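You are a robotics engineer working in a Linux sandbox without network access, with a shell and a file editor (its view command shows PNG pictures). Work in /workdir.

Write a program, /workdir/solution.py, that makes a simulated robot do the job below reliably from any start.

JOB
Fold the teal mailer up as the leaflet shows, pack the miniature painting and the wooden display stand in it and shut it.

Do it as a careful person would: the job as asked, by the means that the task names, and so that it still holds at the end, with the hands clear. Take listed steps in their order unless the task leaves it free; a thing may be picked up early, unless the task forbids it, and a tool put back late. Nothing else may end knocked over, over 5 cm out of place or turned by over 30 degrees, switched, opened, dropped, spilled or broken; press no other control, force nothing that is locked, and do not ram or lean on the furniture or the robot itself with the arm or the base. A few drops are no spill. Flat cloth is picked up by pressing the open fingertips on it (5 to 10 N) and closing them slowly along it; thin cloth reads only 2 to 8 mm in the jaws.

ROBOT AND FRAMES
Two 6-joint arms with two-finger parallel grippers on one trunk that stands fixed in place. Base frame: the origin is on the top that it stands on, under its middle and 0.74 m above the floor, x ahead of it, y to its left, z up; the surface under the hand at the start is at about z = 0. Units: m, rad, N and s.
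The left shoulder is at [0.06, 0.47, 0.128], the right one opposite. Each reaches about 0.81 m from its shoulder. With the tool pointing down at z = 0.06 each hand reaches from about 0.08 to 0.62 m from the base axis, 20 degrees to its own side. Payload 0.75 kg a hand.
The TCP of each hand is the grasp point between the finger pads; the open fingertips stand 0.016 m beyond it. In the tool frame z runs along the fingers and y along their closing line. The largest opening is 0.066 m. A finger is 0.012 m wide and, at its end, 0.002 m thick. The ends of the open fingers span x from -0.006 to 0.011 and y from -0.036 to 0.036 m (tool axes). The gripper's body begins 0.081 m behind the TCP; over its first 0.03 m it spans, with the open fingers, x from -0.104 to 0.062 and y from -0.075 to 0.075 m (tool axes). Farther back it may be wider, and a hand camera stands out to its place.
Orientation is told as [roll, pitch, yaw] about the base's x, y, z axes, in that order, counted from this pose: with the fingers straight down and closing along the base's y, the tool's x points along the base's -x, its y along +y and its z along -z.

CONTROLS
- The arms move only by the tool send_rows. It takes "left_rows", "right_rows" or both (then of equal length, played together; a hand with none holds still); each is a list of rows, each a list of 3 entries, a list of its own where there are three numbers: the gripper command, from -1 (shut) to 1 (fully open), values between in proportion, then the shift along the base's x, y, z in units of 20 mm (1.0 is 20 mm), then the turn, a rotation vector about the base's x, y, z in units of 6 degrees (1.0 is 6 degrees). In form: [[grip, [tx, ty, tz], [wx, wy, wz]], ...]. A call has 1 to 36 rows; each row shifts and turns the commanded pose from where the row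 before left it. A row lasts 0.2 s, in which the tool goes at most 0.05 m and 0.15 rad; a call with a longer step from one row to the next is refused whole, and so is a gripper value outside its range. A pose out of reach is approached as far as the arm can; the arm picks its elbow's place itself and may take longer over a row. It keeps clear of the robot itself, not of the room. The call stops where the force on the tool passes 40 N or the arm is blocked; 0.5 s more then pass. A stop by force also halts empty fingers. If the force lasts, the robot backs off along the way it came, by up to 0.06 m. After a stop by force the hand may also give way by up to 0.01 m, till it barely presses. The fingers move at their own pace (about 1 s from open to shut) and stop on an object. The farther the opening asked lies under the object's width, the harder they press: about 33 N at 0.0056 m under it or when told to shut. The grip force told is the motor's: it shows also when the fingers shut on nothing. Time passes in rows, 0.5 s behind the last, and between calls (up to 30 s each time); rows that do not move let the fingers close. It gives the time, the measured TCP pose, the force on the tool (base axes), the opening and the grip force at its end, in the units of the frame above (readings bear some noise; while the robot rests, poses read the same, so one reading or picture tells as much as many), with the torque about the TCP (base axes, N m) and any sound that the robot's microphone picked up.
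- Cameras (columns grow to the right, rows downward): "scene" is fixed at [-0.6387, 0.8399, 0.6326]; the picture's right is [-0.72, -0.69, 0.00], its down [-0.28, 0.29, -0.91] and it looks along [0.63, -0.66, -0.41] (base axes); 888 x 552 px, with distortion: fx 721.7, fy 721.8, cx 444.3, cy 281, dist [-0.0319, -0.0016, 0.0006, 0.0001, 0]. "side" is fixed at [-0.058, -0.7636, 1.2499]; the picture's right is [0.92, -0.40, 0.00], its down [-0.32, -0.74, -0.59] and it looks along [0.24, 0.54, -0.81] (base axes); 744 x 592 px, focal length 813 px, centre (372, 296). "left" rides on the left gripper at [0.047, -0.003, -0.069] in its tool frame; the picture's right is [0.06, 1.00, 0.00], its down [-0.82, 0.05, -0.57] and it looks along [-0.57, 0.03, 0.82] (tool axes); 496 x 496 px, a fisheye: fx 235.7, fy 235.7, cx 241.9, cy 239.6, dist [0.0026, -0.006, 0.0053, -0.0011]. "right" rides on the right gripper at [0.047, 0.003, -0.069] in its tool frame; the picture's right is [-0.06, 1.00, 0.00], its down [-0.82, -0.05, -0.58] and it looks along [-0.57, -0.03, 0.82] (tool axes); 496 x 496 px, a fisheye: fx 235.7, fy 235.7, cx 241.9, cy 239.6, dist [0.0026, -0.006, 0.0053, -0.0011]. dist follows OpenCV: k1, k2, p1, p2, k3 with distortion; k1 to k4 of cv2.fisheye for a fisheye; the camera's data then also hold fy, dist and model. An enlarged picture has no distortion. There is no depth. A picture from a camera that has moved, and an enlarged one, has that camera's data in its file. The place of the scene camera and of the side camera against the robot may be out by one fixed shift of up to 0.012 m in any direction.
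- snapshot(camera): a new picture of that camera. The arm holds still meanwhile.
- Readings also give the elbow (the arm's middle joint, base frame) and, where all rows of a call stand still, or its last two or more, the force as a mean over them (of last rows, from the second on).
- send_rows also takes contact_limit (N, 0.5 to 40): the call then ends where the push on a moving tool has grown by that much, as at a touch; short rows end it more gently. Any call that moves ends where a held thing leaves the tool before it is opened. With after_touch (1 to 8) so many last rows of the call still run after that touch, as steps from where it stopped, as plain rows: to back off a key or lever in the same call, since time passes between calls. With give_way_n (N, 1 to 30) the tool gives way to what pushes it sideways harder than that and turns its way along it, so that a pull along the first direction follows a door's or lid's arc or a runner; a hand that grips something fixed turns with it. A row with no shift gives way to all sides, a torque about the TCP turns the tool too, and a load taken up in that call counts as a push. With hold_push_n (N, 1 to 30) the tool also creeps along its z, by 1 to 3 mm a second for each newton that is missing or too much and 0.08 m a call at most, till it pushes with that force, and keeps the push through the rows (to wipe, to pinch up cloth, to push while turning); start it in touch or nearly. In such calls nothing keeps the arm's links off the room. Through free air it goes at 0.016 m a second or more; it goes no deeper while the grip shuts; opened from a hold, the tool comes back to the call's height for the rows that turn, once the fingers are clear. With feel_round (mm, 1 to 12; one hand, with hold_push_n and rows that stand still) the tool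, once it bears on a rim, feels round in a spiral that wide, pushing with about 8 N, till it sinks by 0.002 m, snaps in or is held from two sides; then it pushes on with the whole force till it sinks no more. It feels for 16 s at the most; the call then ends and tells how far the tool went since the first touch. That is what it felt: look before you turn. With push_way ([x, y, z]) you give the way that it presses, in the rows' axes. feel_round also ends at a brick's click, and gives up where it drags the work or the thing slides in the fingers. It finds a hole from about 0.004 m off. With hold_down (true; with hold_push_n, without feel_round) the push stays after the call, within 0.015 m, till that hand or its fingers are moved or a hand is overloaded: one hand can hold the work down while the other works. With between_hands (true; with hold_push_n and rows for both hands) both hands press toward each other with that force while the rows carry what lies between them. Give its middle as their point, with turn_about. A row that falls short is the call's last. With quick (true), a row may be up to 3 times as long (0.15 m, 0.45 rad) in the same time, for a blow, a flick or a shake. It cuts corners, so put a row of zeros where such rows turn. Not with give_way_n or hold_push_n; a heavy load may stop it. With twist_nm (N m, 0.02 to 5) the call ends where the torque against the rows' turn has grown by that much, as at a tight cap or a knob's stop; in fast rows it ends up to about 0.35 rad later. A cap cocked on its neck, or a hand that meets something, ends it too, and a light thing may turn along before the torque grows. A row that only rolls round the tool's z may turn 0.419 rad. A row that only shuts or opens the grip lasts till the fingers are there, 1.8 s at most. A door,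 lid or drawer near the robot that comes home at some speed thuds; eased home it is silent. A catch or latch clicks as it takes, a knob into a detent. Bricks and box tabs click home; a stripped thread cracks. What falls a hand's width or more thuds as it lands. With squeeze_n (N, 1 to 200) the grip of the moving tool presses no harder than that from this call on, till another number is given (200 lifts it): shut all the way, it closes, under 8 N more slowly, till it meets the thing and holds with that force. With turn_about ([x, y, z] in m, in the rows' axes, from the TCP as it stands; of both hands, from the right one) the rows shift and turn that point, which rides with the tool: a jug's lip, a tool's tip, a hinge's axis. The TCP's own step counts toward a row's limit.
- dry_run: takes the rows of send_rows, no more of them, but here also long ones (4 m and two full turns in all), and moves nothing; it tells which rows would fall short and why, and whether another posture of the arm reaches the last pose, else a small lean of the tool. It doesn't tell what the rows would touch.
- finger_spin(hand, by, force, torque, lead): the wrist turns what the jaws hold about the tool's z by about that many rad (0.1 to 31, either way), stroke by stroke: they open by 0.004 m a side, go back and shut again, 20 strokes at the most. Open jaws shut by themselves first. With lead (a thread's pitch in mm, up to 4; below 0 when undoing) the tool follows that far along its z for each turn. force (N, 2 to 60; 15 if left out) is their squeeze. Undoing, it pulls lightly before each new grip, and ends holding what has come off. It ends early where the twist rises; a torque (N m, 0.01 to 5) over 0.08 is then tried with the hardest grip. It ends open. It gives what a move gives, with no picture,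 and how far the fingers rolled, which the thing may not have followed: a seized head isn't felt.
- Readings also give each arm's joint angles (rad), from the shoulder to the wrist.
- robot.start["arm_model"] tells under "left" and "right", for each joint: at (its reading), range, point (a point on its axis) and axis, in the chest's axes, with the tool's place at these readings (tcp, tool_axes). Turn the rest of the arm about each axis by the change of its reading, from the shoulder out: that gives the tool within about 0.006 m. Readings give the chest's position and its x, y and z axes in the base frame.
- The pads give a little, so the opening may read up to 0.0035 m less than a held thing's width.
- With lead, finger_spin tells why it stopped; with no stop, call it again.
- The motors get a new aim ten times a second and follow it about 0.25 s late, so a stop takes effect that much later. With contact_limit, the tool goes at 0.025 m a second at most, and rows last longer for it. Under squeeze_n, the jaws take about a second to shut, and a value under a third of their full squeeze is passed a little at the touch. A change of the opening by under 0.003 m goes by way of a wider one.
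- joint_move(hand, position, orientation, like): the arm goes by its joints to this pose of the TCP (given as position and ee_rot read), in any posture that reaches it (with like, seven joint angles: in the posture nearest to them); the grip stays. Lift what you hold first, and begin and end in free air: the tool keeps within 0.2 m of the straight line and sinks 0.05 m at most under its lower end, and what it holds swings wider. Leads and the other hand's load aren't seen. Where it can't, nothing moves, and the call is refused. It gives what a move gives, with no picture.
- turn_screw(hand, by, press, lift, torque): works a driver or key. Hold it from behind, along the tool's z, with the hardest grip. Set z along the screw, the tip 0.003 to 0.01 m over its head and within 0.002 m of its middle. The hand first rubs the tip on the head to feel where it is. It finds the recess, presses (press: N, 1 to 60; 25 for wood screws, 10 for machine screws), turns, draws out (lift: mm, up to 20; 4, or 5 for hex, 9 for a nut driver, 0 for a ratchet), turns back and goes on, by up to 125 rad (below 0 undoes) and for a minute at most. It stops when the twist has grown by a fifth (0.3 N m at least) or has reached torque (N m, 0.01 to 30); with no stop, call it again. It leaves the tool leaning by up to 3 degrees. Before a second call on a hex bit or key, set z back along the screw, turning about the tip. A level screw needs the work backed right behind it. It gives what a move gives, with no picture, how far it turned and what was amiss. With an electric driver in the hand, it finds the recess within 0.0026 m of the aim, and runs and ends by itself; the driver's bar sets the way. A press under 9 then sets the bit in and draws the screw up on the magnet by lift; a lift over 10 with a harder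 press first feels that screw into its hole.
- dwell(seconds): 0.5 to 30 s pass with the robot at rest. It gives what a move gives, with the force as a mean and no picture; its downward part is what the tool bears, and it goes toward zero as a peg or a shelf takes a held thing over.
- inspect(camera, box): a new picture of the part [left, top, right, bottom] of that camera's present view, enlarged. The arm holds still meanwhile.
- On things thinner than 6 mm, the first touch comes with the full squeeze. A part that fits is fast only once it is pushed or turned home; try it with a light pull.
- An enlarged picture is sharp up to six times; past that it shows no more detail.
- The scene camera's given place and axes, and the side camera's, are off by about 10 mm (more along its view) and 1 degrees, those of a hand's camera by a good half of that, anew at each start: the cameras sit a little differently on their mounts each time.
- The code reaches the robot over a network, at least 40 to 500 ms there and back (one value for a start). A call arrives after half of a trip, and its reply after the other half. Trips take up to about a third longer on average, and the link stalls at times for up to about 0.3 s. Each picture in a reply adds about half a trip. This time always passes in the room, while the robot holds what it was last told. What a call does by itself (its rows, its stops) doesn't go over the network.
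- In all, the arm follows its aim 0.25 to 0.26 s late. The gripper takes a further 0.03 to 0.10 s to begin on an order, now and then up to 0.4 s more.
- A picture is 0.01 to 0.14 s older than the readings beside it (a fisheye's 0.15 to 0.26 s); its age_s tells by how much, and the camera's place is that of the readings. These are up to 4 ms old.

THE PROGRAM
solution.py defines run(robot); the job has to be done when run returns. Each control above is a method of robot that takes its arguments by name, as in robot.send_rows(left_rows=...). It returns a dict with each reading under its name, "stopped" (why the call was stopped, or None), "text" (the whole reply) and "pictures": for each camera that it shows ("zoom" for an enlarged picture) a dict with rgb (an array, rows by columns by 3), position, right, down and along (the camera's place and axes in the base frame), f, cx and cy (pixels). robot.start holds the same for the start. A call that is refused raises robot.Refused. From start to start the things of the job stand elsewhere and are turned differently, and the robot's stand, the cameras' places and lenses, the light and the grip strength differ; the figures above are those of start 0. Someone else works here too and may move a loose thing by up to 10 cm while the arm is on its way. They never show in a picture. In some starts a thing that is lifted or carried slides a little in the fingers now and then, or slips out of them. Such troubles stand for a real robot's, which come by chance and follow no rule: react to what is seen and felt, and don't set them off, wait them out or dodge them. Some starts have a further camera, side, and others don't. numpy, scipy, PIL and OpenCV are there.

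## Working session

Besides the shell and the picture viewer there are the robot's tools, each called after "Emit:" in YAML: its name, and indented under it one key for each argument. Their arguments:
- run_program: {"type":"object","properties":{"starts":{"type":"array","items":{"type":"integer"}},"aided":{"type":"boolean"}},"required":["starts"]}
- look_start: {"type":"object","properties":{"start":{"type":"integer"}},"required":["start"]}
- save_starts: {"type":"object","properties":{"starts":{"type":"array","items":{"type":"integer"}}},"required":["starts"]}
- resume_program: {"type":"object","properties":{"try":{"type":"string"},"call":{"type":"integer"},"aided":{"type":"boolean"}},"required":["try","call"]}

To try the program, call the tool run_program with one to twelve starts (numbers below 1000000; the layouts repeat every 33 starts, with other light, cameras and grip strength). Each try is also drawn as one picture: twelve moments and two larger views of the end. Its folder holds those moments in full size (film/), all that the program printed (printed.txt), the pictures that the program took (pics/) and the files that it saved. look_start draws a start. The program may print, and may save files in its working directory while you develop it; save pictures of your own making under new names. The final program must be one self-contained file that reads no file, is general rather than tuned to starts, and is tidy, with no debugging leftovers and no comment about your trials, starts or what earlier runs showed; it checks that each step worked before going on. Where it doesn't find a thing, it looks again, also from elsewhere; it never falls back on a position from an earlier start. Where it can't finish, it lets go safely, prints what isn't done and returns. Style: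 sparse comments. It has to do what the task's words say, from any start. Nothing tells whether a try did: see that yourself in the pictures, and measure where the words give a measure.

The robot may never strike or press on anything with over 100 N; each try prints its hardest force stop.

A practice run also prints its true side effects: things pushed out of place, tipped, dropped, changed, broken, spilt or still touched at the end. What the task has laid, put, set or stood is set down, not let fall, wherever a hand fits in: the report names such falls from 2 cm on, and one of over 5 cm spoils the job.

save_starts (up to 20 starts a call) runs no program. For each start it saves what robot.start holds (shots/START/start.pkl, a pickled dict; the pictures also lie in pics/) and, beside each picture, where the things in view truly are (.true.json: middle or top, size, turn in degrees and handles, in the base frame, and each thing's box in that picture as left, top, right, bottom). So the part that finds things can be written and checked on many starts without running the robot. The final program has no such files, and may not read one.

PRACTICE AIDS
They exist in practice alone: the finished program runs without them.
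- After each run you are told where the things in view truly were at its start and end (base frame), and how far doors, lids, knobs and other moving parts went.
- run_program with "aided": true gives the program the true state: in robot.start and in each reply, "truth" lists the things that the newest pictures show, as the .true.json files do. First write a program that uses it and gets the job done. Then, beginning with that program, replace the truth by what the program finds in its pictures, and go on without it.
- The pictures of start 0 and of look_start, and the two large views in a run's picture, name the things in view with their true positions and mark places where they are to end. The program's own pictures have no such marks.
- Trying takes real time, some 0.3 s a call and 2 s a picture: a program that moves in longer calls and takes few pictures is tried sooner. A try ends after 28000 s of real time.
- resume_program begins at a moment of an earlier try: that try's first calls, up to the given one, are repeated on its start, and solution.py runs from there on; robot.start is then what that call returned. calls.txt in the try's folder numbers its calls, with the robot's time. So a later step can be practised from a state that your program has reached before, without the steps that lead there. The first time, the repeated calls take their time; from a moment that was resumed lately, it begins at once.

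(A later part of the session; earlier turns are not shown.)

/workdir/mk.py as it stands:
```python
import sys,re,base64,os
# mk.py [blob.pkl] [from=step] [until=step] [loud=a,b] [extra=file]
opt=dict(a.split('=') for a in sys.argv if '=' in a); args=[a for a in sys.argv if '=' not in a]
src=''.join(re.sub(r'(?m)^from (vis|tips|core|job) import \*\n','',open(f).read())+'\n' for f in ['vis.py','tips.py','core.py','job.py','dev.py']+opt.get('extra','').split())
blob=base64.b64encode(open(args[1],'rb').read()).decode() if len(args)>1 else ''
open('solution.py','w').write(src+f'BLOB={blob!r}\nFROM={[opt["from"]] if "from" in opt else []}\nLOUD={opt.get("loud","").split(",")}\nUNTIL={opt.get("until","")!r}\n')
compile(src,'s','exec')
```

```bash
cd /workdir; wc -l vis.py tips.py core.py job.py mk.py dev.py; cat core.py
```

```text
  379 vis.py
   24 tips.py
  284 core.py
  713 job.py
    7 mk.py
  115 dev.py
 1522 total
from vis import *
from tips import *
import re
from scipy.optimize import least_squares

HANDS = {1: 'left', -1: 'right'}
JOINTS = [0, 1, 3, 4, 5, 6]
TIP = np.array([4, 0, 15.5])
TIP_CORNERS = np.array([(9, -1, 15.1), (-1.1, -1, 15.2), (9, 1, 15.1), (-1.1, 1, 15.2)])
STICTION = np.array([2.7, 3.7, 6.3, 1.8, 3, 1.5]) * 1e-3
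STIFFNESS = np.array([80, 280, 250, 80, 180, 40])
Goal = namedtuple('Goal', 'p R grip push', defaults=(None, (0, 0, 0)))


class Stuck(Exception):
    pass


def axes(z, x):
    z = unit(z)
    x = unit(np.array(x, float) - z * (z @ x))
    return np.array([x, np.cross(z, x), z]).T


def tool(lean, toward, roll, side=1):
    """Points lean degrees off straight down, toward an azimuth; roll 0 has the camera underneath; side mirrors."""
    return rz(side * toward) @ rv([0, -np.radians(lean), 0]) @ rz(side * roll) @ np.diag([-1., 1, -1])


def finger(R, way, width=66):
    """The tip of the finger that lies that way, in the tool's frame."""
    return np.array([0, np.sign(R[:, 1] @ way) * width / 2, 0])


class Arm:
    """Kinematics of the fingertips' middle; offset turns joint readings into true angles."""

    def __init__(self, start, side):
        self.side, self.name = side, HANDS[side]
        model = start['arm_model'][self.name]
        C, c = np.array(start['chest axes']).T, np.array(start['chest position'])
        self.zero, self.range = np.array(model['at'])[JOINTS], np.array(model['range'])[JOINTS]
        self.limits = self.range.T + [[0.07], [-0.07]]
        self.limits[0, [2, 4]] = 0.33, 0.14  # clear of the straight elbow and the straight wrist
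        self.points = 1000 * (np.array(model['point'])[JOINTS] @ C.T + c)
        self.axes = np.array([unit(C @ a) for a in np.array(model['axis'])[JOINTS]])
        self.skews = [np.cross(np.eye(3), a) for a in self.axes]
        self.tool = Rotation.from_matrix(C @ np.array(model['tool_axes']).T).as_matrix()
        self.tip = 1000 * (C @ model['tcp'] + c) + self.tool @ TIP
        self.offset, self.heading, self.grip = np.zeros(6), np.zeros(6), 1.
        self.read(start)
        self.halt()
        self.sent = self.fk(self.lead(self.q))
        p, R = self.told
        view = View(start['pictures'][self.name])
        self.mount = self.given_mount = ((view.p - p) @ R, R.T @ view.R)

    def read(self, reply):
        R = Rotation.from_euler('xyz', reply[self.name + '_ee_rot']).as_matrix() @ np.diag([-1., 1, -1])
        self.told = (1000 * np.array(reply[self.name + '_position']) + R @ TIP, R)
        self.q = self.ik(*self.told, np.array(reply[self.name + '_joint angles'])[JOINTS], False)
        self.width = 1000 * reply[self.name + '_gripper_width']
        self.force, self.moment = np.array(reply[self.name + '_force']), np.array(reply[self.name + '_moment'])

    def halt(self):
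        self.sent, self.aim = self.told, self.q.copy()
        self.drift, self.push, self.extra = np.zeros(6), np.zeros(3), np.zeros(3)

    def links(self, q):
        R, t, P, A = np.eye(3), np.zeros(3), np.zeros((6, 3)), np.zeros((6, 3))
        for j, (K, d) in enumerate(zip(self.skews, q - self.zero)):
            P[j], A[j] = R @ self.points[j] + t, R @ self.axes[j]
            R = R @ (np.eye(3) + np.sin(d) * K + (1 - np.cos(d)) * K @ K)
            t = P[j] - R @ self.points[j]
        return R @ self.tip + t, R @ self.tool, P, A

    def fk(self, q):
        return self.links(q)[:2]

    def ik(self, p, R, q, bounded=True, most=9):
        """Where a joint comes to its end or has turned by most, the tip keeps its place and the tool's direction gives."""
        q = np.array(q, float)
        low, high = self.limits + self.offset if bounded else (-9, 9)
        low, high = np.clip(low, q - most, q + most), np.clip(high, q - most, q + most)
        for _ in range(40):
            q = np.clip(q, low, high)
            a, Q, P, A = self.links(q)
            e, J = np.r_[p - a, 20 * lg(R @ Q.T)], np.c_[np.cross(A, a - P), 20 * A].T
            for _ in range(2):
                d = np.linalg.solve(J.T @ J + 0.01 * np.eye(6), J.T @ e)
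                J[:, (q <= low) & (d < 0) | (q >= high) & (d > 0)] = 0
            if np.abs(d).max() < 2e-5:
                break
            q += d * min(1, 0.4 / np.abs(d).max())
        return np.clip(q, low, high)

    def posture(self, p, R):
        d = p - self.points[0]
        q = self.ik(p, R, [self.axes[0, 2] * np.arctan2(d[1], d[0]), 0.2, 1.2, 0, 1.4, 0], False)
        if q[4] < 0:
            q[3:] = q[3] + np.pi, -q[4], q[5] + np.pi
        return self.ik(p, R, (q + np.pi) % (2 * np.pi) - np.pi)

    def reaches(self, p, R, q):
        a, A = self.fk(q)
        return np.linalg.norm(a - p) < 3 and np.linalg.norm(lg(A @ R.T)) < 0.3

    @property
    def pose(self):
        return self.fk(self.q + self.offset)

    @property
    def goal(self):
        return self.fk(self.aim + self.offset)

    def camera(self, q=None):
        p, R = self.fk((self.q if q is None else q) + self.offset)
        return p + R @ self.mount[0], R @ self.mount[1]

    def plan(self, way, step, swing):
        """Joint angles, grip and push, row by row: along straight lines, or with swing by the joints."""
        q, grip, push, out = self.aim + self.offset, self.grip, self.push, []
        for goal in way:
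            p1, R1, grip1, push1 = Goal(*goal)
            p0, R0 = self.fk(q)
            w, grip1 = lg(R1 @ R0.T), grip if grip1 is None else grip1
            n = max(np.linalg.norm(p1 - p0) / step, np.linalg.norm(w) / 0.12, np.linalg.norm(push1 - push) / 6, 1e-3)
            if swing:
                q0, q1 = q, self.posture(p1, R1)
                n = max(n, np.abs(q1 - q0).max() / 0.25)
                path = [self.fk(q0 + (q1 - q0) * s) for s in np.linspace(0, 1, 13)]
                for (a, A), (b, B) in zip(path, path[1:]):
                    n = max(n, 12 * np.linalg.norm(b - a) / 42, 12 * np.linalg.norm(lg(B @ A.T)) / 0.13)
            for s in np.linspace(0, 1, int(np.ceil(n)) + 1)[1:]:
                for _ in range(20):
                    last, q = q, q0 + (q1 - q0) * s if swing else self.ik(p0 + (p1 - p0) * s, rv(w * s) @ R0, q, most=0.26)
                    out.append((q - self.offset, grip + (grip1 - grip) * s, push + (push1 - push) * s))
                    if np.abs(q - last).max() < 0.255:
                        break
            grip, push = out[-1][1:]
            if not self.reaches(p1, R1, q):
                raise Stuck(f'the {self.name} hand does not reach {p1.round()}')
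        return out

    def lead(self, q):
        """The angles to ask for so that the soft joints come to rest at q despite weight, friction and the push."""
        tip, _, P, A = self.links(q)
        load = np.zeros(6)
        for j, masses in ((1, [(1, P[2]), (0.6, P[4]), (0.5, tip)]), (2, [(0.6, P[4]), (0.5, tip)])):
            load[j] = sum(m * np.cross(UP, c - P[j]) @ A[j] for m, c in masses) / 1000
        give = np.cross(A, tip - P) @ self.push / 1000 / STIFFNESS
        return q - 0.023 * load + give + self.heading * (STICTION + [0, 0.0134 * abs(load[1]), 0, 0, 0, 0])

    def learn(self, most):
        (p, R), (a, A) = self.told, self.fk(self.aim)
        if np.linalg.norm(p - a) < most:
            self.drift += np.r_[p - a, 0.5 * lg(R @ A.T)]

    def row(self, q, grip, push):
        self.heading = np.clip(self.heading + (q - self.aim) / 0.002, -1, 1)
        self.aim, self.grip, self.push = q, grip, push
        (p0, R0), (p1, R1) = self.sent, self.fk(self.lead(q))
        p1, R1 = p1 + self.extra - self.drift[:3], rv(-self.drift[3:]) @ R1
        d, w = p1 - R1 @ TIP - p0 + R0 @ TIP, lg(R1 @ R0.T)
        k = min(1, 49 / (np.linalg.norm(d) + 1e-9), 0.148 / (np.linalg.norm(w) + 1e-9))
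        R1 = rv(k * w) @ R0
        self.sent = (p0 + k * d + (R1 - R0) @ TIP, R1)
        return [float(np.clip(grip, -1, 1)), (k * d / 20).tolist(), (np.degrees(k * w) / 6).tolist()]


class Bench:
    def __init__(self, robot):
        self.robot = robot
        self.arms = {side: Arm(robot.start, side) for side in HANDS}
        self.centre, self.yaw, self.angles = np.zeros(3), 0., {}
        self.clicks, self.carrying = 0, None

    @property
    def mailer(self):
        return Mailer(self.centre, self.yaw, self.angles)

    def take(self, reply):
        self.clicks += reply['text'].count('click')
        for arm in self.arms.values():
            if arm.name + '_position' in reply:
                arm.read(reply)
        return reply

    def move(self, ways, step=35, swing=False, free=False, keep=False, **limits):
        """ways: side -> poses. free: the hands end in the air, so what they lack there is sag."""
        plans = {s: self.arms[s].plan(way if isinstance(way, list) else [way], step, swing) for s, way in ways.items()}
        n = max(map(len, plans.values()), default=0)
        for s in () if keep else ways:
            self.arms[s].extra = np.zeros(3)
        i = 0
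        while i < n:
            rows = {HANDS[s] + '_rows': [self.arms[s].row(*plan[min(k, len(plan) - 1)]) for k in range(i, min(i + 36, n))]
                    for s, plan in plans.items()}
            reply = self.take(self.robot.send_rows(**rows, **limits))
            brushed = not self.carrying and re.search(r'in row (\d+).*held thing left', reply['stopped'] or '')
            i += int(brushed[1]) if brushed else 36
            for s, arm in self.arms.items() if reply['stopped'] else ():  # a stop also ends the other hand's push
                arm.sent = arm.told
                plans.setdefault(s, [(arm.aim, arm.grip, arm.push)])
            if reply['stopped'] or 'out of reach' in reply['text']:
                for s in ways:
                    self.arms[s].halt()
                if not brushed:
                    return False
                i = min(i, n - 1)
        for s in ways if free else ():
            self.arms[s].learn(np.inf if swing else 8)
        return True

    def settle(self, goals, tries=3, within=1.2):
        """Adds to the commands what the loaded hands still lack; the next move begins without it again."""
        for _ in range(tries):
            lack = {s: self.arms[s].goal[0] - self.arms[s].pose[0] for s in goals}
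            if max(map(np.linalg.norm, lack.values())) < within:
                break
            for s, d in lack.items():
                self.arms[s].extra += d * min(1, 8 / np.linalg.norm(d))
            if not self.move(goals, keep=True):
                return False
        return True

    def at(self, p, R, shift=(0, 0, 0), grip=None, push=(0, 0, 0)):
        """The hand's pose that puts the point shift of the tool at p, with R, both in the mailer's frame."""
        M = rz(self.yaw)
        return Goal(self.centre + M @ (np.array(p, float) - R @ shift), M @ R, grip, M @ push)

    def local(self, p, R):
        M = rz(self.yaw)
        return (p - self.centre) @ M, M.T @ R

    def wait(self, seconds):
        self.take(self.robot.dwell(seconds=seconds))

    def snap(self, *sides):
        self.wait(0.5)
        views = [View(self.take(self.robot.snapshot(camera=HANDS[s]))['pictures'][HANDS[s]]) for s in sides]
        for s, view in zip(sides, views):
            view.p, view.R = self.arms[s].camera()
        return views

    def calibrate(self):
        """Finds the joints' offsets, the hand cameras' mounts and the blank's place from views of the blank."""
        shots, corners, x = [], {}, np.zeros(27)
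        centre, yaw = self.centre.copy(), self.yaw
        scale = np.r_[30, 30, 10, np.tile(np.r_[np.radians([1, 1, 1, 3, 3, 3]), 6, 3, 6, np.radians([0.7] * 3)], 2)]

        def misfit(x):
            y = x * scale
            self.centre, self.yaw = centre + [*y[:2], 0], yaw + y[2]
            for arm, z in zip(self.arms.values(), y[3:].reshape(2, 12)):
                arm.offset = z[:6]
                arm.mount = (arm.given_mount[0] + z[6:9], rv(z[9:]) @ arm.given_mount[1])
            out = [x]
            for arm, q, _, (seen, Seen), weight in shots:
                p, R = self.local(*arm.camera(q))
                out.append(weight @ np.r_[seen - p, np.degrees(lg(Seen @ R.T))])
            for arm, (view, px) in corners.items():
                tips = TIP_CORNERS * [1, 33, 1] - TIP
                out.append((view.project((tips - arm.mount[0]) @ arm.mount[1]) - px).ravel() / 0.6)
            return np.concatenate(out)
        flat = Mailer(0 * UP, 0, {})
        for k, (u, v, z, lean, turn) in enumerate([(110, 150, 130, (0, -0.2), 20), (40, 170, 50, (0.1, -0.7), 70),
                                                   (130, 130, 70, (0.3, -0.3), -40), (40, 130, 40, (-0.2, 0), 0),
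                                                   (80, 130, 60, (0.3, -0.4), 110)]):
            self.move({s: self.at((u, s * v, z), axes((lean[0], s * lean[1], -1), (-cs(turn), -s * sn(turn), 0)))
                       for s in HANDS}, swing=True, free=True)
            for arm, view in zip(self.arms.values(), self.snap(*HANDS)):
                blank = search([view], self.mailer, 50, 12, 10)[0] if k < 2 else self.mailer
                view.p, view.R = (view.p - blank.centre) @ rz(blank.yaw), rz(-blank.yaw) @ view.R
                cov = fit([view], flat, RIGID, (10, 4), (20, 16, 10, 6, 4, 3))[1][-6:, -6:]
                if match([view], flat) > 0.6:
                    cov += np.diag(np.repeat([0.4, 0.12], 3) ** 2)
                    shots.append((arm, arm.q, view, (view.p, view.R), np.linalg.cholesky(np.linalg.inv(cov)).T))
                views = [shot[2] for shot in shots if shot[0] is arm]
                if len(views) > 3:
                    corners[arm] = (view, tip_corners(views))
            x = least_squares(misfit, x, loss='soft_l1', f_scale=2).x
            misfit(x)
        return len(corners) == 2
```

```bash
cd /workdir; sed -n 1,420p job.py
```

```text
from core import *

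U, V = np.eye(3)[:2]
TILT = rv([0, -0.22, 0])  # leans a hand away from the standing lid
KEPT = 0.57  # the share of a bend that a crease keeps
WORKPLACE, WORK_YAW = np.array([240., 14, 0]), -4
EARS = {s: (('frontear', s), ('backear', s)) for s in HANDS}
SURVEYS = [{1: (370, 360, -90), -1: (190, -330, 90)}, {1: (330, 400, 60), -1: (270, -390, -130)},
           {1: (150, 230, 0), -1: (130, -200, 0)}]


def above(goal, far):
    return goal._replace(p=goal.p + far * UP)


def grasp_at(place, half):
    return Goal(np.array([*place[:2], 4]), rz(place[2] + half) @ tool(12, 0, 180), 1)


def outline(item, place, margin=0):
    grid = np.linspace(-1, 1, 7)
    X = np.array([(a, b) for a in grid for b in grid]) * (np.array([item.length, item.width]) / 2 + margin)
    return X @ rz(place[2])[:2, :2].T + place[:2]


def back_off(goal, far, grip=None):
    return Goal(goal.p - far * goal.R[:, 2], goal.R, goal.grip if grip is None else grip)


class Job(Bench):
    def __init__(self, robot):
        super().__init__(robot)
        self.workplace, self.sights, self.views, self.barred = WORKPLACE, {}, [], []
        self.places, self.blocks, self.packed, self.cleared = {}, np.zeros((0, 2)), {}, False

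    def go(self, ways, **how):
        if not self.move(ways, **how):
            raise Stuck('a hand was stopped on its way')

    def park(self, *sides):
        self.go({s: Goal(np.array([165., s * 255, 290]), tool(43, -68, 0, s), 1) for s in sides}, swing=True, free=True)

    def shifted(self, goal, *by):
        return goal._replace(p=goal.p + rz(self.yaw) @ by)

    def approach(self, goals, far=70, near=8, via=(0, 0, 0)):
        self.go({s: self.shifted(back_off(g, far), *via) for s, g in goals.items()}, swing=True, free=True)
        self.go({s: back_off(g, near) for s, g in goals.items()}, step=20, free=True)

    def leave(self, *sides, far=70, via=(0, 0, 0)):
        here = {s: Goal(*self.arms[s].goal) for s in sides}
        self.go({s: [g, self.shifted(back_off(g, far), *via)] for s, g in here.items()}, step=20)

    def press(self, goals, force):
        """Feels at what height the fingers bear and pushes down from there, well short of the robot's force stop."""
        self.go({s: [g, g._replace(push=-min(force, 12) * UP)] for s, g in goals.items()}, step=4)
        goals = {s: g._replace(p=g.p + UP * (self.arms[s].pose[0] - g.p)[2], push=-force * UP) for s, g in goals.items()}
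        self.go(goals)
        over = {s: self.arms[s].force[2] - 27 for s in goals if self.arms[s].force[2] > 30}
        if over:
            self.go({s: goals[s]._replace(push=(f - force) * UP) for s, f in over.items()})

    def hold(self, places, force=22, **way):
        """Presses the base down with shut fingers; places: side -> (u, v, R)."""
        goals = {s: self.at((u, v, 3 + 5.5 * abs(R[2, 0]) + 2.5 * abs(R[2, 1])), R, grip=-1) for s, (u, v, R) in places.items()}
        self.approach(goals, **way)
        self.press(goals, force)

    def on(self, name, angles, u, v, R, force=0, width=0, off=0):
        """The goal that has a fingertip push on the outer face of a panel."""
        Q, t = fold({**self.angles, **angles})[name][:2]
        n = Q[:, 2]
        off += 5.5 * abs(n @ R[:, 0]) + (0 if width else 2.5 * abs(n @ R[:, 1]))
        return self.at(Q @ (u, v, -off) + t, R, finger(R, -n, width), width / 33 - 1, force * n)

    def pry_wing(self):
        """Lifts the flat left wing between one fingertip at its cut edge and the other on the lid behind its crease."""
        arm, width, pivot = self.arms[1], 58, np.array([205, 91, 3.5])

        def goal(tilt, push=0, out=0, grip=None):
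            R = axes(V * sn(tilt) - UP * cs(tilt), -U)
            p = pivot + out * V + UP * max(0, -width * sn(tilt) - 3)
            return self.at(p, R, finger(R, -V, width), grip, -push * UP)
        self.approach({1: goal(-5.5, 0, 7, width / 33 - 1)}, 50, 5)
        idle = arm.moment
        self.go({1: [goal(-5.5, 0, 7), goal(-5.5, 6, 7)]}, step=3)
        pivot[2] += (arm.pose[0] - arm.goal[0])[2]
        self.go({1: [goal(-5.5, 0, 7), goal(-5.5, 1)]}, step=3)
        self.go({1: goal(-5, 20)})
        for tilt in np.arange(-4.4, 1, 0.6):
            self.go({1: goal(tilt, 21)})
            if (arm.moment - idle) @ rz(self.yaw) @ U < -0.35:
                break
        self.go({1: goal(tilt, 21, grip=45 / 33 - 1)}, squeeze_n=13)
        width = arm.width + 3
        self.go({1: [goal(a, 21) for a in np.linspace(tilt + 3, 43, 8)]}, step=3)
        self.wait(2)
        free = goal(43, grip=1)
        self.go({1: [free] * 3}, squeeze_n=200)
        self.go({1: Goal(free.p + 50 * UP, goal(20).R)}, step=12)
        self.angles['wing', 1] = 22

    def swing_lid(self, held, seconds):
        """Takes the left wing between the fingers and swings the lid and the back wall up by it."""
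        wing, start = ('wing', 1), self.angles.get('back', 0)

        def goal(back, flap, r, force=0):
            R = rv([0, np.radians(6 - 0.47 * back), 0]) @ tool(46 + back / 6.5, -112 - back / 8, 90)
            return self.on(wing, {'back': back, wing: flap}, 205, 97 + r, R, force, 24 + back / 8)
        self.approach({1: goal(start, 10, 62)}, near=0)
        self.go({1: [goal(start, 18, 42), goal(start, 30, 28, 1)]
                 + [goal(a, 36, 25, 2 + a / 60) for a in np.linspace(start + 5, held + 2, 8)]}, step=8)
        self.wait(seconds)
        self.angles['back'] = end = KEPT * held - 5
        self.angles[wing] = 27
        self.go({1: [goal(a, 20, 30) for a in np.linspace(held, end, 4)] + [goal(end, 10, 70)]}, step=12)
        self.leave(1)

    def lift_lid(self):
        u = np.clip(140 - self.centre[0], -25, 5)
        self.hold({-1: (u, 0, tool(8, 90, 0))}, 17)
        self.swing_lid(74 - u / 2, 4)
        self.leave(-1)

    def route(self, stages):
        """The blank's middles and turns on its way to the workplace; it has turned before it arrives."""
        return [(self.centre + k * (self.workplace - self.centre), self.yaw + min(1, 1.5 * k) * (WORK_YAW - self.yaw))
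                for k in np.linspace(0, 1, stages + 1)[1:]]

    def drag(self):
        """Slides the flat blank to the workplace under the fingertips of both hands."""
        places = {s: (0, s * 88, tool(10, -90, 90, s)) for s in HANDS}
        self.hold(places, 6)
        heights = {s: self.arms[s].goal[0][2] for s in HANDS}
        far = max(np.linalg.norm(self.workplace - self.centre), 2.5 * abs(WORK_YAW - self.yaw))
        for self.centre, self.yaw in self.route(int(far / 15) + 1):
            for s in HANDS:
                heights[s] += np.clip((self.arms[s].force[2] - 10) / 8, -0.5, 3)
            goals = {s: self.at((u, v, heights[s]), R, push=-6 * UP) for s, (u, v, R) in places.items()}
            self.go(goals, step=6)
        self.go({s: g._replace(p=g.p + (g.p - self.arms[s].pose[0]) * [1, 1, 0]) for s, g in goals.items()}, step=6)
        self.leave(1, -1)

    def slide_box(self):
        """Takes the box by its front wall and brings it back to the workplace."""
        front = self.angles['front']
        self.approach({1: self.front_grip(1, front, 0)}, 60, 0)
        self.go({1: self.front_grip(1, front, -1)})
        self.centre, self.yaw = self.workplace, WORK_YAW
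        self.go({1: self.front_grip(1, front, -1)}, step=6)
        self.let_go(1)

    def fold_back_wall(self, held=132):
        way = dict(far=12, via=(0, -25, 45))
        self.hold({-1: (-54, -50 - 0.6 * self.centre[1], tool(47, 19 - self.yaw, -96))}, 25, **way)
        self.swing_lid(held, 8)
        self.leave(-1, **way)

    def raise_front_wall(self, held=54):
        """The right hand rocks the blank up by its back wall, so that the left one can take the front wall by its edge."""
        def wall(rock, a, grip=-1):
            (p, R), Q = self.local(*self.along('front', {'front': a}, -104, 66, (cs(35), -sn(35), 0), V, 0)[:2]), rv(V * np.radians(rock))
            return self.at(66.5 * U + Q @ (p - 66.5 * U), Q @ R, grip=grip)

        def back(a):
            return self.at((66.5 + 46 * cs(a), -45, 4.5 + 46 * sn(a)), tool(10, 90, 0), grip=-1)
        rock, start = 24, self.angles.get('front', 0) + 6
        self.approach({-1: back(self.angles['back'])})
        self.go({-1: back(max(0, self.angles['back'] - rock - 3))}, step=5)
        self.approach({1: wall(rock, start, 1)}, 60, 0)
        self.go({1: wall(rock, start)})
        self.leave(-1)
        self.go({1: [wall(rock * (1 - k), start + (held - start) * k ** 0.7) for k in np.linspace(0, 1, 7)]}, step=8)
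        self.wait(2)
        self.go({1: [wall(0, 42), wall(0, 42, 0.3), wall(0, 42, 0.3)]})
        self.leave(1, far=50)
        self.angles['front'] = 25

    def fold_front_wall(self, held=146):
        self.hold({-1: (24, -30, tool(17, 80, 105))})

        def goal(a, force, r=54):
            k = np.clip((a - 90) / 60, 0, 1)
            return self.on('front', {'front': a}, -66.5 - r, 68, tool(50 - 20 * k, -45 - 15 * k, 8 - 12 * k), force)
        start = self.angles['front']
        self.approach({1: goal(start - 10, 0, 85)}, 50, 0)
        self.go({1: [goal(start - 9, 0, 58)] + [goal(a, min(9, 2 + (a - start) / 8)) for a in np.linspace(start, 133, 10)]}, step=7)
        self.go({1: [goal(a, 9 + (a - 133) * 0.7) for a in np.linspace(133, held, 4)]}, step=4)
        self.settle({1: goal(held, 20)})
        self.wait(8)
        self.angles.update({'front': KEPT * held + 4, ('frontear', 1): -28, ('frontear', -1): -28})
        self.go({1: [goal(a, max(0, (a - KEPT * held) / 5)) for a in np.linspace(held, KEPT * held - 10, 5)]}, step=10)
        self.leave(1, -1)

    def fold_ears(self, s, held=134):
        self.hold_front(-s, 82)
        for name, end, poses in ((('backear', s), 1, [(53, -103, 5), (54, -78, 20)]), (('frontear', s), -1, [(41, -90, 5), (40, -100, 5)])):
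            def goal(a, force, off=0):
                R = tool(*np.add(poses[0], np.subtract(poses[1], poses[0]) * max(a, 0) / 140), s)
                return self.on(name, {name: a}, end * 102, s * 155, R, force, off=off)
            start = self.angles.get(name, 0)
            if start > 76:
                continue
            self.approach({s: goal(start, 0, 12)}, near=0)
            self.go({s: [goal(a, min(2.5, (a - start) / 15)) for a in np.linspace(start, held, 10)]}, step=9)
            self.settle({s: goal(held, 2.5)})
            self.wait(6)
            self.angles[name] = KEPT * held
            self.go({s: [goal(a, 0) for a in np.linspace(held, KEPT * held - 15, 4)]}, step=12)
            self.leave(s, far=80)
        self.angles['back'] -= 3
        self.let_go(-s)

    def let_go(self, s, grip=0.1, far=75):
        p, R = self.arms[s].goal
        self.go({s: [Goal(p, R, grip)] * 3 + [back_off(Goal(p, R), far)]}, step=20)

    def across(self, name, angles, u, v, R, grip, push=0):
        """The goal that has the fingertips on both faces of a panel, with the tool as near to R as that allows."""
        Q, t = fold({**self.angles, **angles})[name][:2]
        n = Q[:, 2]
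        R = axes(R[:, 2] - n * (n @ R[:, 2]), R[:, 0] - n * (n @ R[:, 0]))
        return self.at(Q @ (u, v, HALF) + t, R, grip=grip, push=-push * UP)

    def raise_side(self, s):
        """The far hand tilts the blank by its front wall, so that the near one gets a finger under the side flap."""
        def wall(a, grip, push=0):
            return self.across('front', {'front': a}, -112, -35 * s, tool(14, 90, 0, s), grip, push)

        def flap(a, r, z=0):
            R = tool(46, -90 + a / 9, 90, s)
            return self.at((-25, s * (108.3 + r * cs(a)), r * sn(a) + z), R, finger(R, s * V, 40), 40 / 33 - 1)
        if min(self.angles[ear] for ear in EARS[s]) < 70:  # an ear that stands out jams the wall
            return self.fold_ears(s)
        front = self.angles['front']
        self.go({-s: back_off(wall(front, 0), 50), s: flap(0, 148, 50)}, swing=True, free=True)
        self.go({-s: wall(front, 0), s: flap(0, 148, 5)}, step=20, free=True)
        self.go({-s: wall(front, -1)})
        self.go({-s: self.shifted(wall(front, -1), 0, 0, 28)}, step=10)
        self.go({s: flap(0, 119, 5)}, step=10)
        self.go({-s: [wall(front, -1), wall(88, -1, 18)]}, step=8)
        self.go({s: [flap(a, 116) for a in np.linspace(15, 88, 6)]}, step=9)
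        self.wait(4)
        self.go({s: [flap(70, 116), flap(45, 116), flap(33, 116), flap(28, 160)]}, step=14)
        self.let_go(-s)
        self.angles.update({'front': 86, ('outer', s): 44})

    def straddle(self, s, outer, top, inner, r, lean, force=0, gap=0, off=0):
        """One fingertip on the inner wall's outer face, r from its crease, and the other outside the outer wall."""
        Q, t = fold({('outer', s): outer, ('top', s): top, ('inner', s): inner})['inner', s][:2]
        p, R = Q @ (0, s * (178 + r), -off - 1) + t, TILT @ tool(lean, -90, -90, s)
        width = np.clip((110 + gap + 58 * cs(outer) - s * p[1]) / cs(lean), 0, 62)
        return self.at(p, R, finger(R, -s * V, width + 4 * (top + inner < 85)), width / 33 - 1, force * Q[:, 2])

    def front_grip(self, side, front, grip):
        return self.across('front', {'front': front}, -112, 62 * side, tool(36, -90, 0, side), grip)

    def hold_front(self, side, front=88):
        """Takes the front wall between the fingers, upright, and presses the box down by it."""
        self.approach({side: self.front_grip(side, self.angles['front'], 0)}, 60, 0)
        self.go({side: self.front_grip(side, self.angles['front'], -1)})
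        self.press({side: self.front_grip(side, front, -1)}, 20)
        self.angles['front'] = front

    def hold_lid(self, side):
        """Takes the lid by its side and presses the box down by it; gives the goal that stands the back wall upright."""
        def lid(a, grip=-1):
            bend = self.angles.get('lid', 0) + (a - back) / 4
            return self.along('lid', {'back': a, 'lid': bend}, 165, 82 * side, (-cs(72), -side * sn(72), 0), -U, grip)
        back = self.angles['back']
        self.approach({side: lid(back, 0.2)}, 85, 0)
        self.go({side: lid(back)})
        self.go({side: lid(max(back, 76))}, step=6)
        self.press({side: lid(max(back, 76))}, 12)
        return self.shifted(lid(89), 0, 0, (self.arms[side].goal[0] - lid(max(back, 76)).p)[2])._replace(push=-16 * UP)

    def roll_side(self, s):
        """Rolls the top and the inner wall over the ears."""
        def roll(*way):
            self.go({s: [self.straddle(s, *w) for w in way]}, step=6)

        def push(a):
            R = TILT @ tool(21, -90, -90, s)
            return self.at((0, s * (111 + 63 * cs(a)), 63 * sn(a) - 4 - (a - outer) / 6), R, finger(R, s * V, 52), 52 / 33 - 1)
        outer, top, inner = (self.angles.get((name, s), 0) for name in ('outer', 'top', 'inner'))
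        upright = self.hold_front(-s) if self.angles.get(('outer', -s), 0) > 80 else self.hold_lid(-s)
        if top + inner < 60:
            self.approach({s: self.straddle(s, outer - 4, top, inner, 58, 16, 0, 60, 22)}, 10, 0, (0, 20 * s, 0))
            roll((outer, top, inner, 56, 16, 1, 60, 4), (60, top + 3, inner + 3, 52, 16, 2, 60, 2), (78, top + 5, inner + 5, 46, 16, 2, 60),
                 (89, top + 10, 9, 40, 16, 3, 60))
        else:
            self.approach({s: push(outer - 6)}, 50, 0)
            self.go({s: [push(a) for a in np.linspace(outer, 90, 5)]}, step=6)
        if upright:
            self.go({-s: upright}, step=5)
        if top + inner < 60:
            roll((90, max(36, top + 15), 13, 38, 16, 4, 20))
            roll((90, 60, 12, 37, 16, 3, 4))
        roll((90, 85, 12, 35, 13, 3))
        roll((90, 104, 12, 34, 8, 3))
        self.wait(4)
        roll((90, 102, 30, 38, 3, 3), (90, 100, 45, 46, 0, 2))
        roll((90, 99, 58, 54, 0, 2))
        self.lock_side(s)
        self.angles.update({'back': 88, ('outer', s): 90, ('top', s): 81, ('inner', s): 98, ('frontear', s): 90, ('backear', s): 90})
        self.let_go(-s, far=120 if upright else 85)

    def pinch(self, s, width, z=14, down=0):
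        return self.at((0, s * (110 - max(width, 10) / 2), z), TILT @ tool(0, -90, -90, s), grip=width / 33 - 1, push=-down * UP)

    def lock_side(self, s):
        """Pinches the inner wall's foot over the slots and eases off, so that its tabs drop in."""
        self.go({s: [self.pinch(s, w) for w in (26, 22, 18, 14, 10, 5, 0, 0, 0)]})
        self.go({s: [self.pinch(s, 6.5)] * 3 + [self.pinch(s, 6.5, 13, 20)] * 3})
        self.go({s: [self.pinch(s, *w) for w in ((7.5, 13, 10), (9.6, 13), (9.6, 13), (13,), (13,))]})
        self.let_go(s, -0.1, 80)

    def press_ridge(self, s, v, R, force):
        """Presses shut fingers on the top of a side wall."""
        goal = self.at((0, s * v, 66 + 2.5 * abs(R[2, 1])), R, grip=-1)
        self.approach({s: above(goal, 8)}, 50, 0)
        self.press({s: goal}, force)
        if self.arms[s].pose[0][2] < 60:
            raise Stuck('the fingers missed the side wall')

    def seat_tabs(self, s, clicks):
        self.press_ridge(s, 102.5, TILT @ tool(0, -90, -90, s), 14)
        self.wait(1)
        self.leave(s, far=25)
        if self.clicks < clicks:
            self.go({s: [self.pinch(s, 46, 85)._replace(p=self.pinch(s, 26, 85).p), self.pinch(s, 46, 60), self.pinch(s, 40)]}, step=12)
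            self.lock_side(s)

    def along(self, name, angles, u, v, way, camera, grip):
        """The goal that takes a panel with the tool in its plane; way and camera are given on the flat blank."""
        Q, t = fold({**self.angles, **angles})[name][:2]
        return self.at(Q @ (u, v, HALF) + t, Q @ axes(way, camera), grip=grip)

    def bend_wings(self, held=94, lean=50):
        """Both hands turn a wing each, so that their twists on the lid cancel."""
        def goals(share, grip, end=held):
            return {s: self.along(('wing', s), {('wing', s): start[s] + (end - start[s]) * share}, 208, s * 120,
                                  (-cs(lean), -s * sn(lean), 0), -U, grip) for s in HANDS}

        def turn(shares):
            self.go({s: [goals(k, -1)[s] for k in shares] for s in HANDS}, step=8)
        start = {s: self.angles.get(('wing', s), 0) for s in HANDS}
        self.approach(goals(0, 0.3), 75, 0)
        self.go(goals(0, -1))
        turn(np.linspace(0, 1, 9))
        self.wait(3)
        turn(np.linspace(1, 0.55, 4))
        self.go({s: [Goal(*self.arms[s].goal, 0.3)] * 3 for s in HANDS})
        self.leave(1, -1)
        self.angles.update({('wing', s): KEPT * held for s in HANDS})

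    def pinch_wing(self, s, lean=68):
        """One finger sweeps the wing round while the other passes behind the lid; then the jaws crease it."""
        Q, t = fold(self.angles)['lid'][:2]

        def goals(*way):
            return [self.at(Q @ (208, s * v, width / 2 - 3) + t, Q @ axes((-cs(lean), -s * sn(lean), 0), -U), grip=width / 33 - 1)
                    for v, width in way]
        self.hold_front(-s)
        self.approach({s: goals((140, 37))[0]}, 40, 0)
        self.go({s: goals((120, 37), (98, 43), (78, 37), (68, 28), (66, 18))}, step=7)
        self.go({s: goals(*[(66, 9)] * 6, *[(66, w) for w in (20, 32, 44, 56, 66, 66, 66)])})
        self.go({s: goals((165, 66))}, step=15)
        self.angles['wing', s] = 89
        self.let_go(-s)

    def bend_tuck(self, held=105, lean=32):
        def goal(a, grip=-1):
            return self.along('tuck', {'tuck': a}, 281, -66, (-cs(lean), sn(lean), 0), -U, grip)
        start = self.angles.get('tuck', 0)
        self.hold_front(1)
        self.approach({-1: goal(start, 0.3)}, 65, 0)
        self.go({-1: goal(start)})
        self.go({-1: [goal(a) for a in np.linspace(start, held, 9)]}, step=8)
        self.wait(2)
        self.go({-1: [goal(a) for a in np.linspace(held, 0.54 * held, 4)]}, step=8)
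        self.angles['tuck'] = 0.54 * held
        self.let_go(-1, 0.3)
        self.let_go(1)

    def corner(self, lid, tuck, r, pitch, gap=0, off=0, force=0):
        """One fingertip on the tuck, r from its crease, and the other over the lid."""
        placed = fold({**self.angles, 'lid': lid, 'tuck': tuck})
        (Q, t), (L, l) = placed['tuck'][:2], placed['lid'][:2]
        p, R = Q @ (259.1 + r, 10, -off - 1) + t, rv([0, -np.radians(pitch), 0]) @ tool(25, -90, 0, -1)
        across = R[:, 1] * np.sign(R[0, 1])
        width = np.clip(((p - l) @ L[:, 2] + 1 + gap) / max(0.05, -across @ L[:, 2]), 0, 66)
        return self.at(p, R, finger(R, -U, width), width / 33 - 1, force * Q[:, 2])

    def shut_lid(self):
        """The right hand steers the corner of lid and tuck in while the left one holds the box down by its side wall."""
        def steer(*way):
            self.go({-1: [corner(*w) for w in way]}, step=6)

        def corner(lid, tuck, r, *more):
            lid = max(lid, start)
            return self.corner(lid, tuck, r, np.interp(lid, (6, 25, 40, 55, 66), (-20, -10, 3, 17, 26)), *more)

        def home(u, z, pitch, width=66, push=0):
            R = rv([0, -np.radians(pitch), 0]) @ tool(25, -90, 0, -1)
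            return self.at((u, 10, z), R, finger(R, U, width), width / 33 - 1, -push * UP)
        start, tuck = self.angles.get('lid', 0), self.angles['tuck']
        self.press_ridge(1, 104, tool(45, -90, 90), 18)
        self.approach({-1: corner(0, tuck, 42, 12, 8)}, 50, 0)
        steer((0, tuck, 42, 10), (6, 80, 42, 6, 0, 2))
        self.angles['back'] = 89
        steer((12, 98, 42, 3, 0, 3), (25, 106, 42, 1, 0, 3), (40, 106, 42, 0, 0, 3))
        steer((55, 110, 41, 0, 0, 4), (66, 110, 40, 0, 0, 4))
        steer((73, 110, 37, 0, 0, 3), (79, 110, 33, 0, 0, 3))
        self.go({-1: [home(-11, 82, 15, 59), home(-14, 80, 3), home(-19, 76, -10)]}, step=4)
        self.go({-1: [home(-24, 72, -10, push=4), home(-24, 68, -10, push=10)]}, step=4)
        self.wait(5)
        self.angles.update(back=91, lid=90, tuck=90)
        self.go({-1: home(-24, 80, -10)}, step=4)
        self.leave(1, -1)
```

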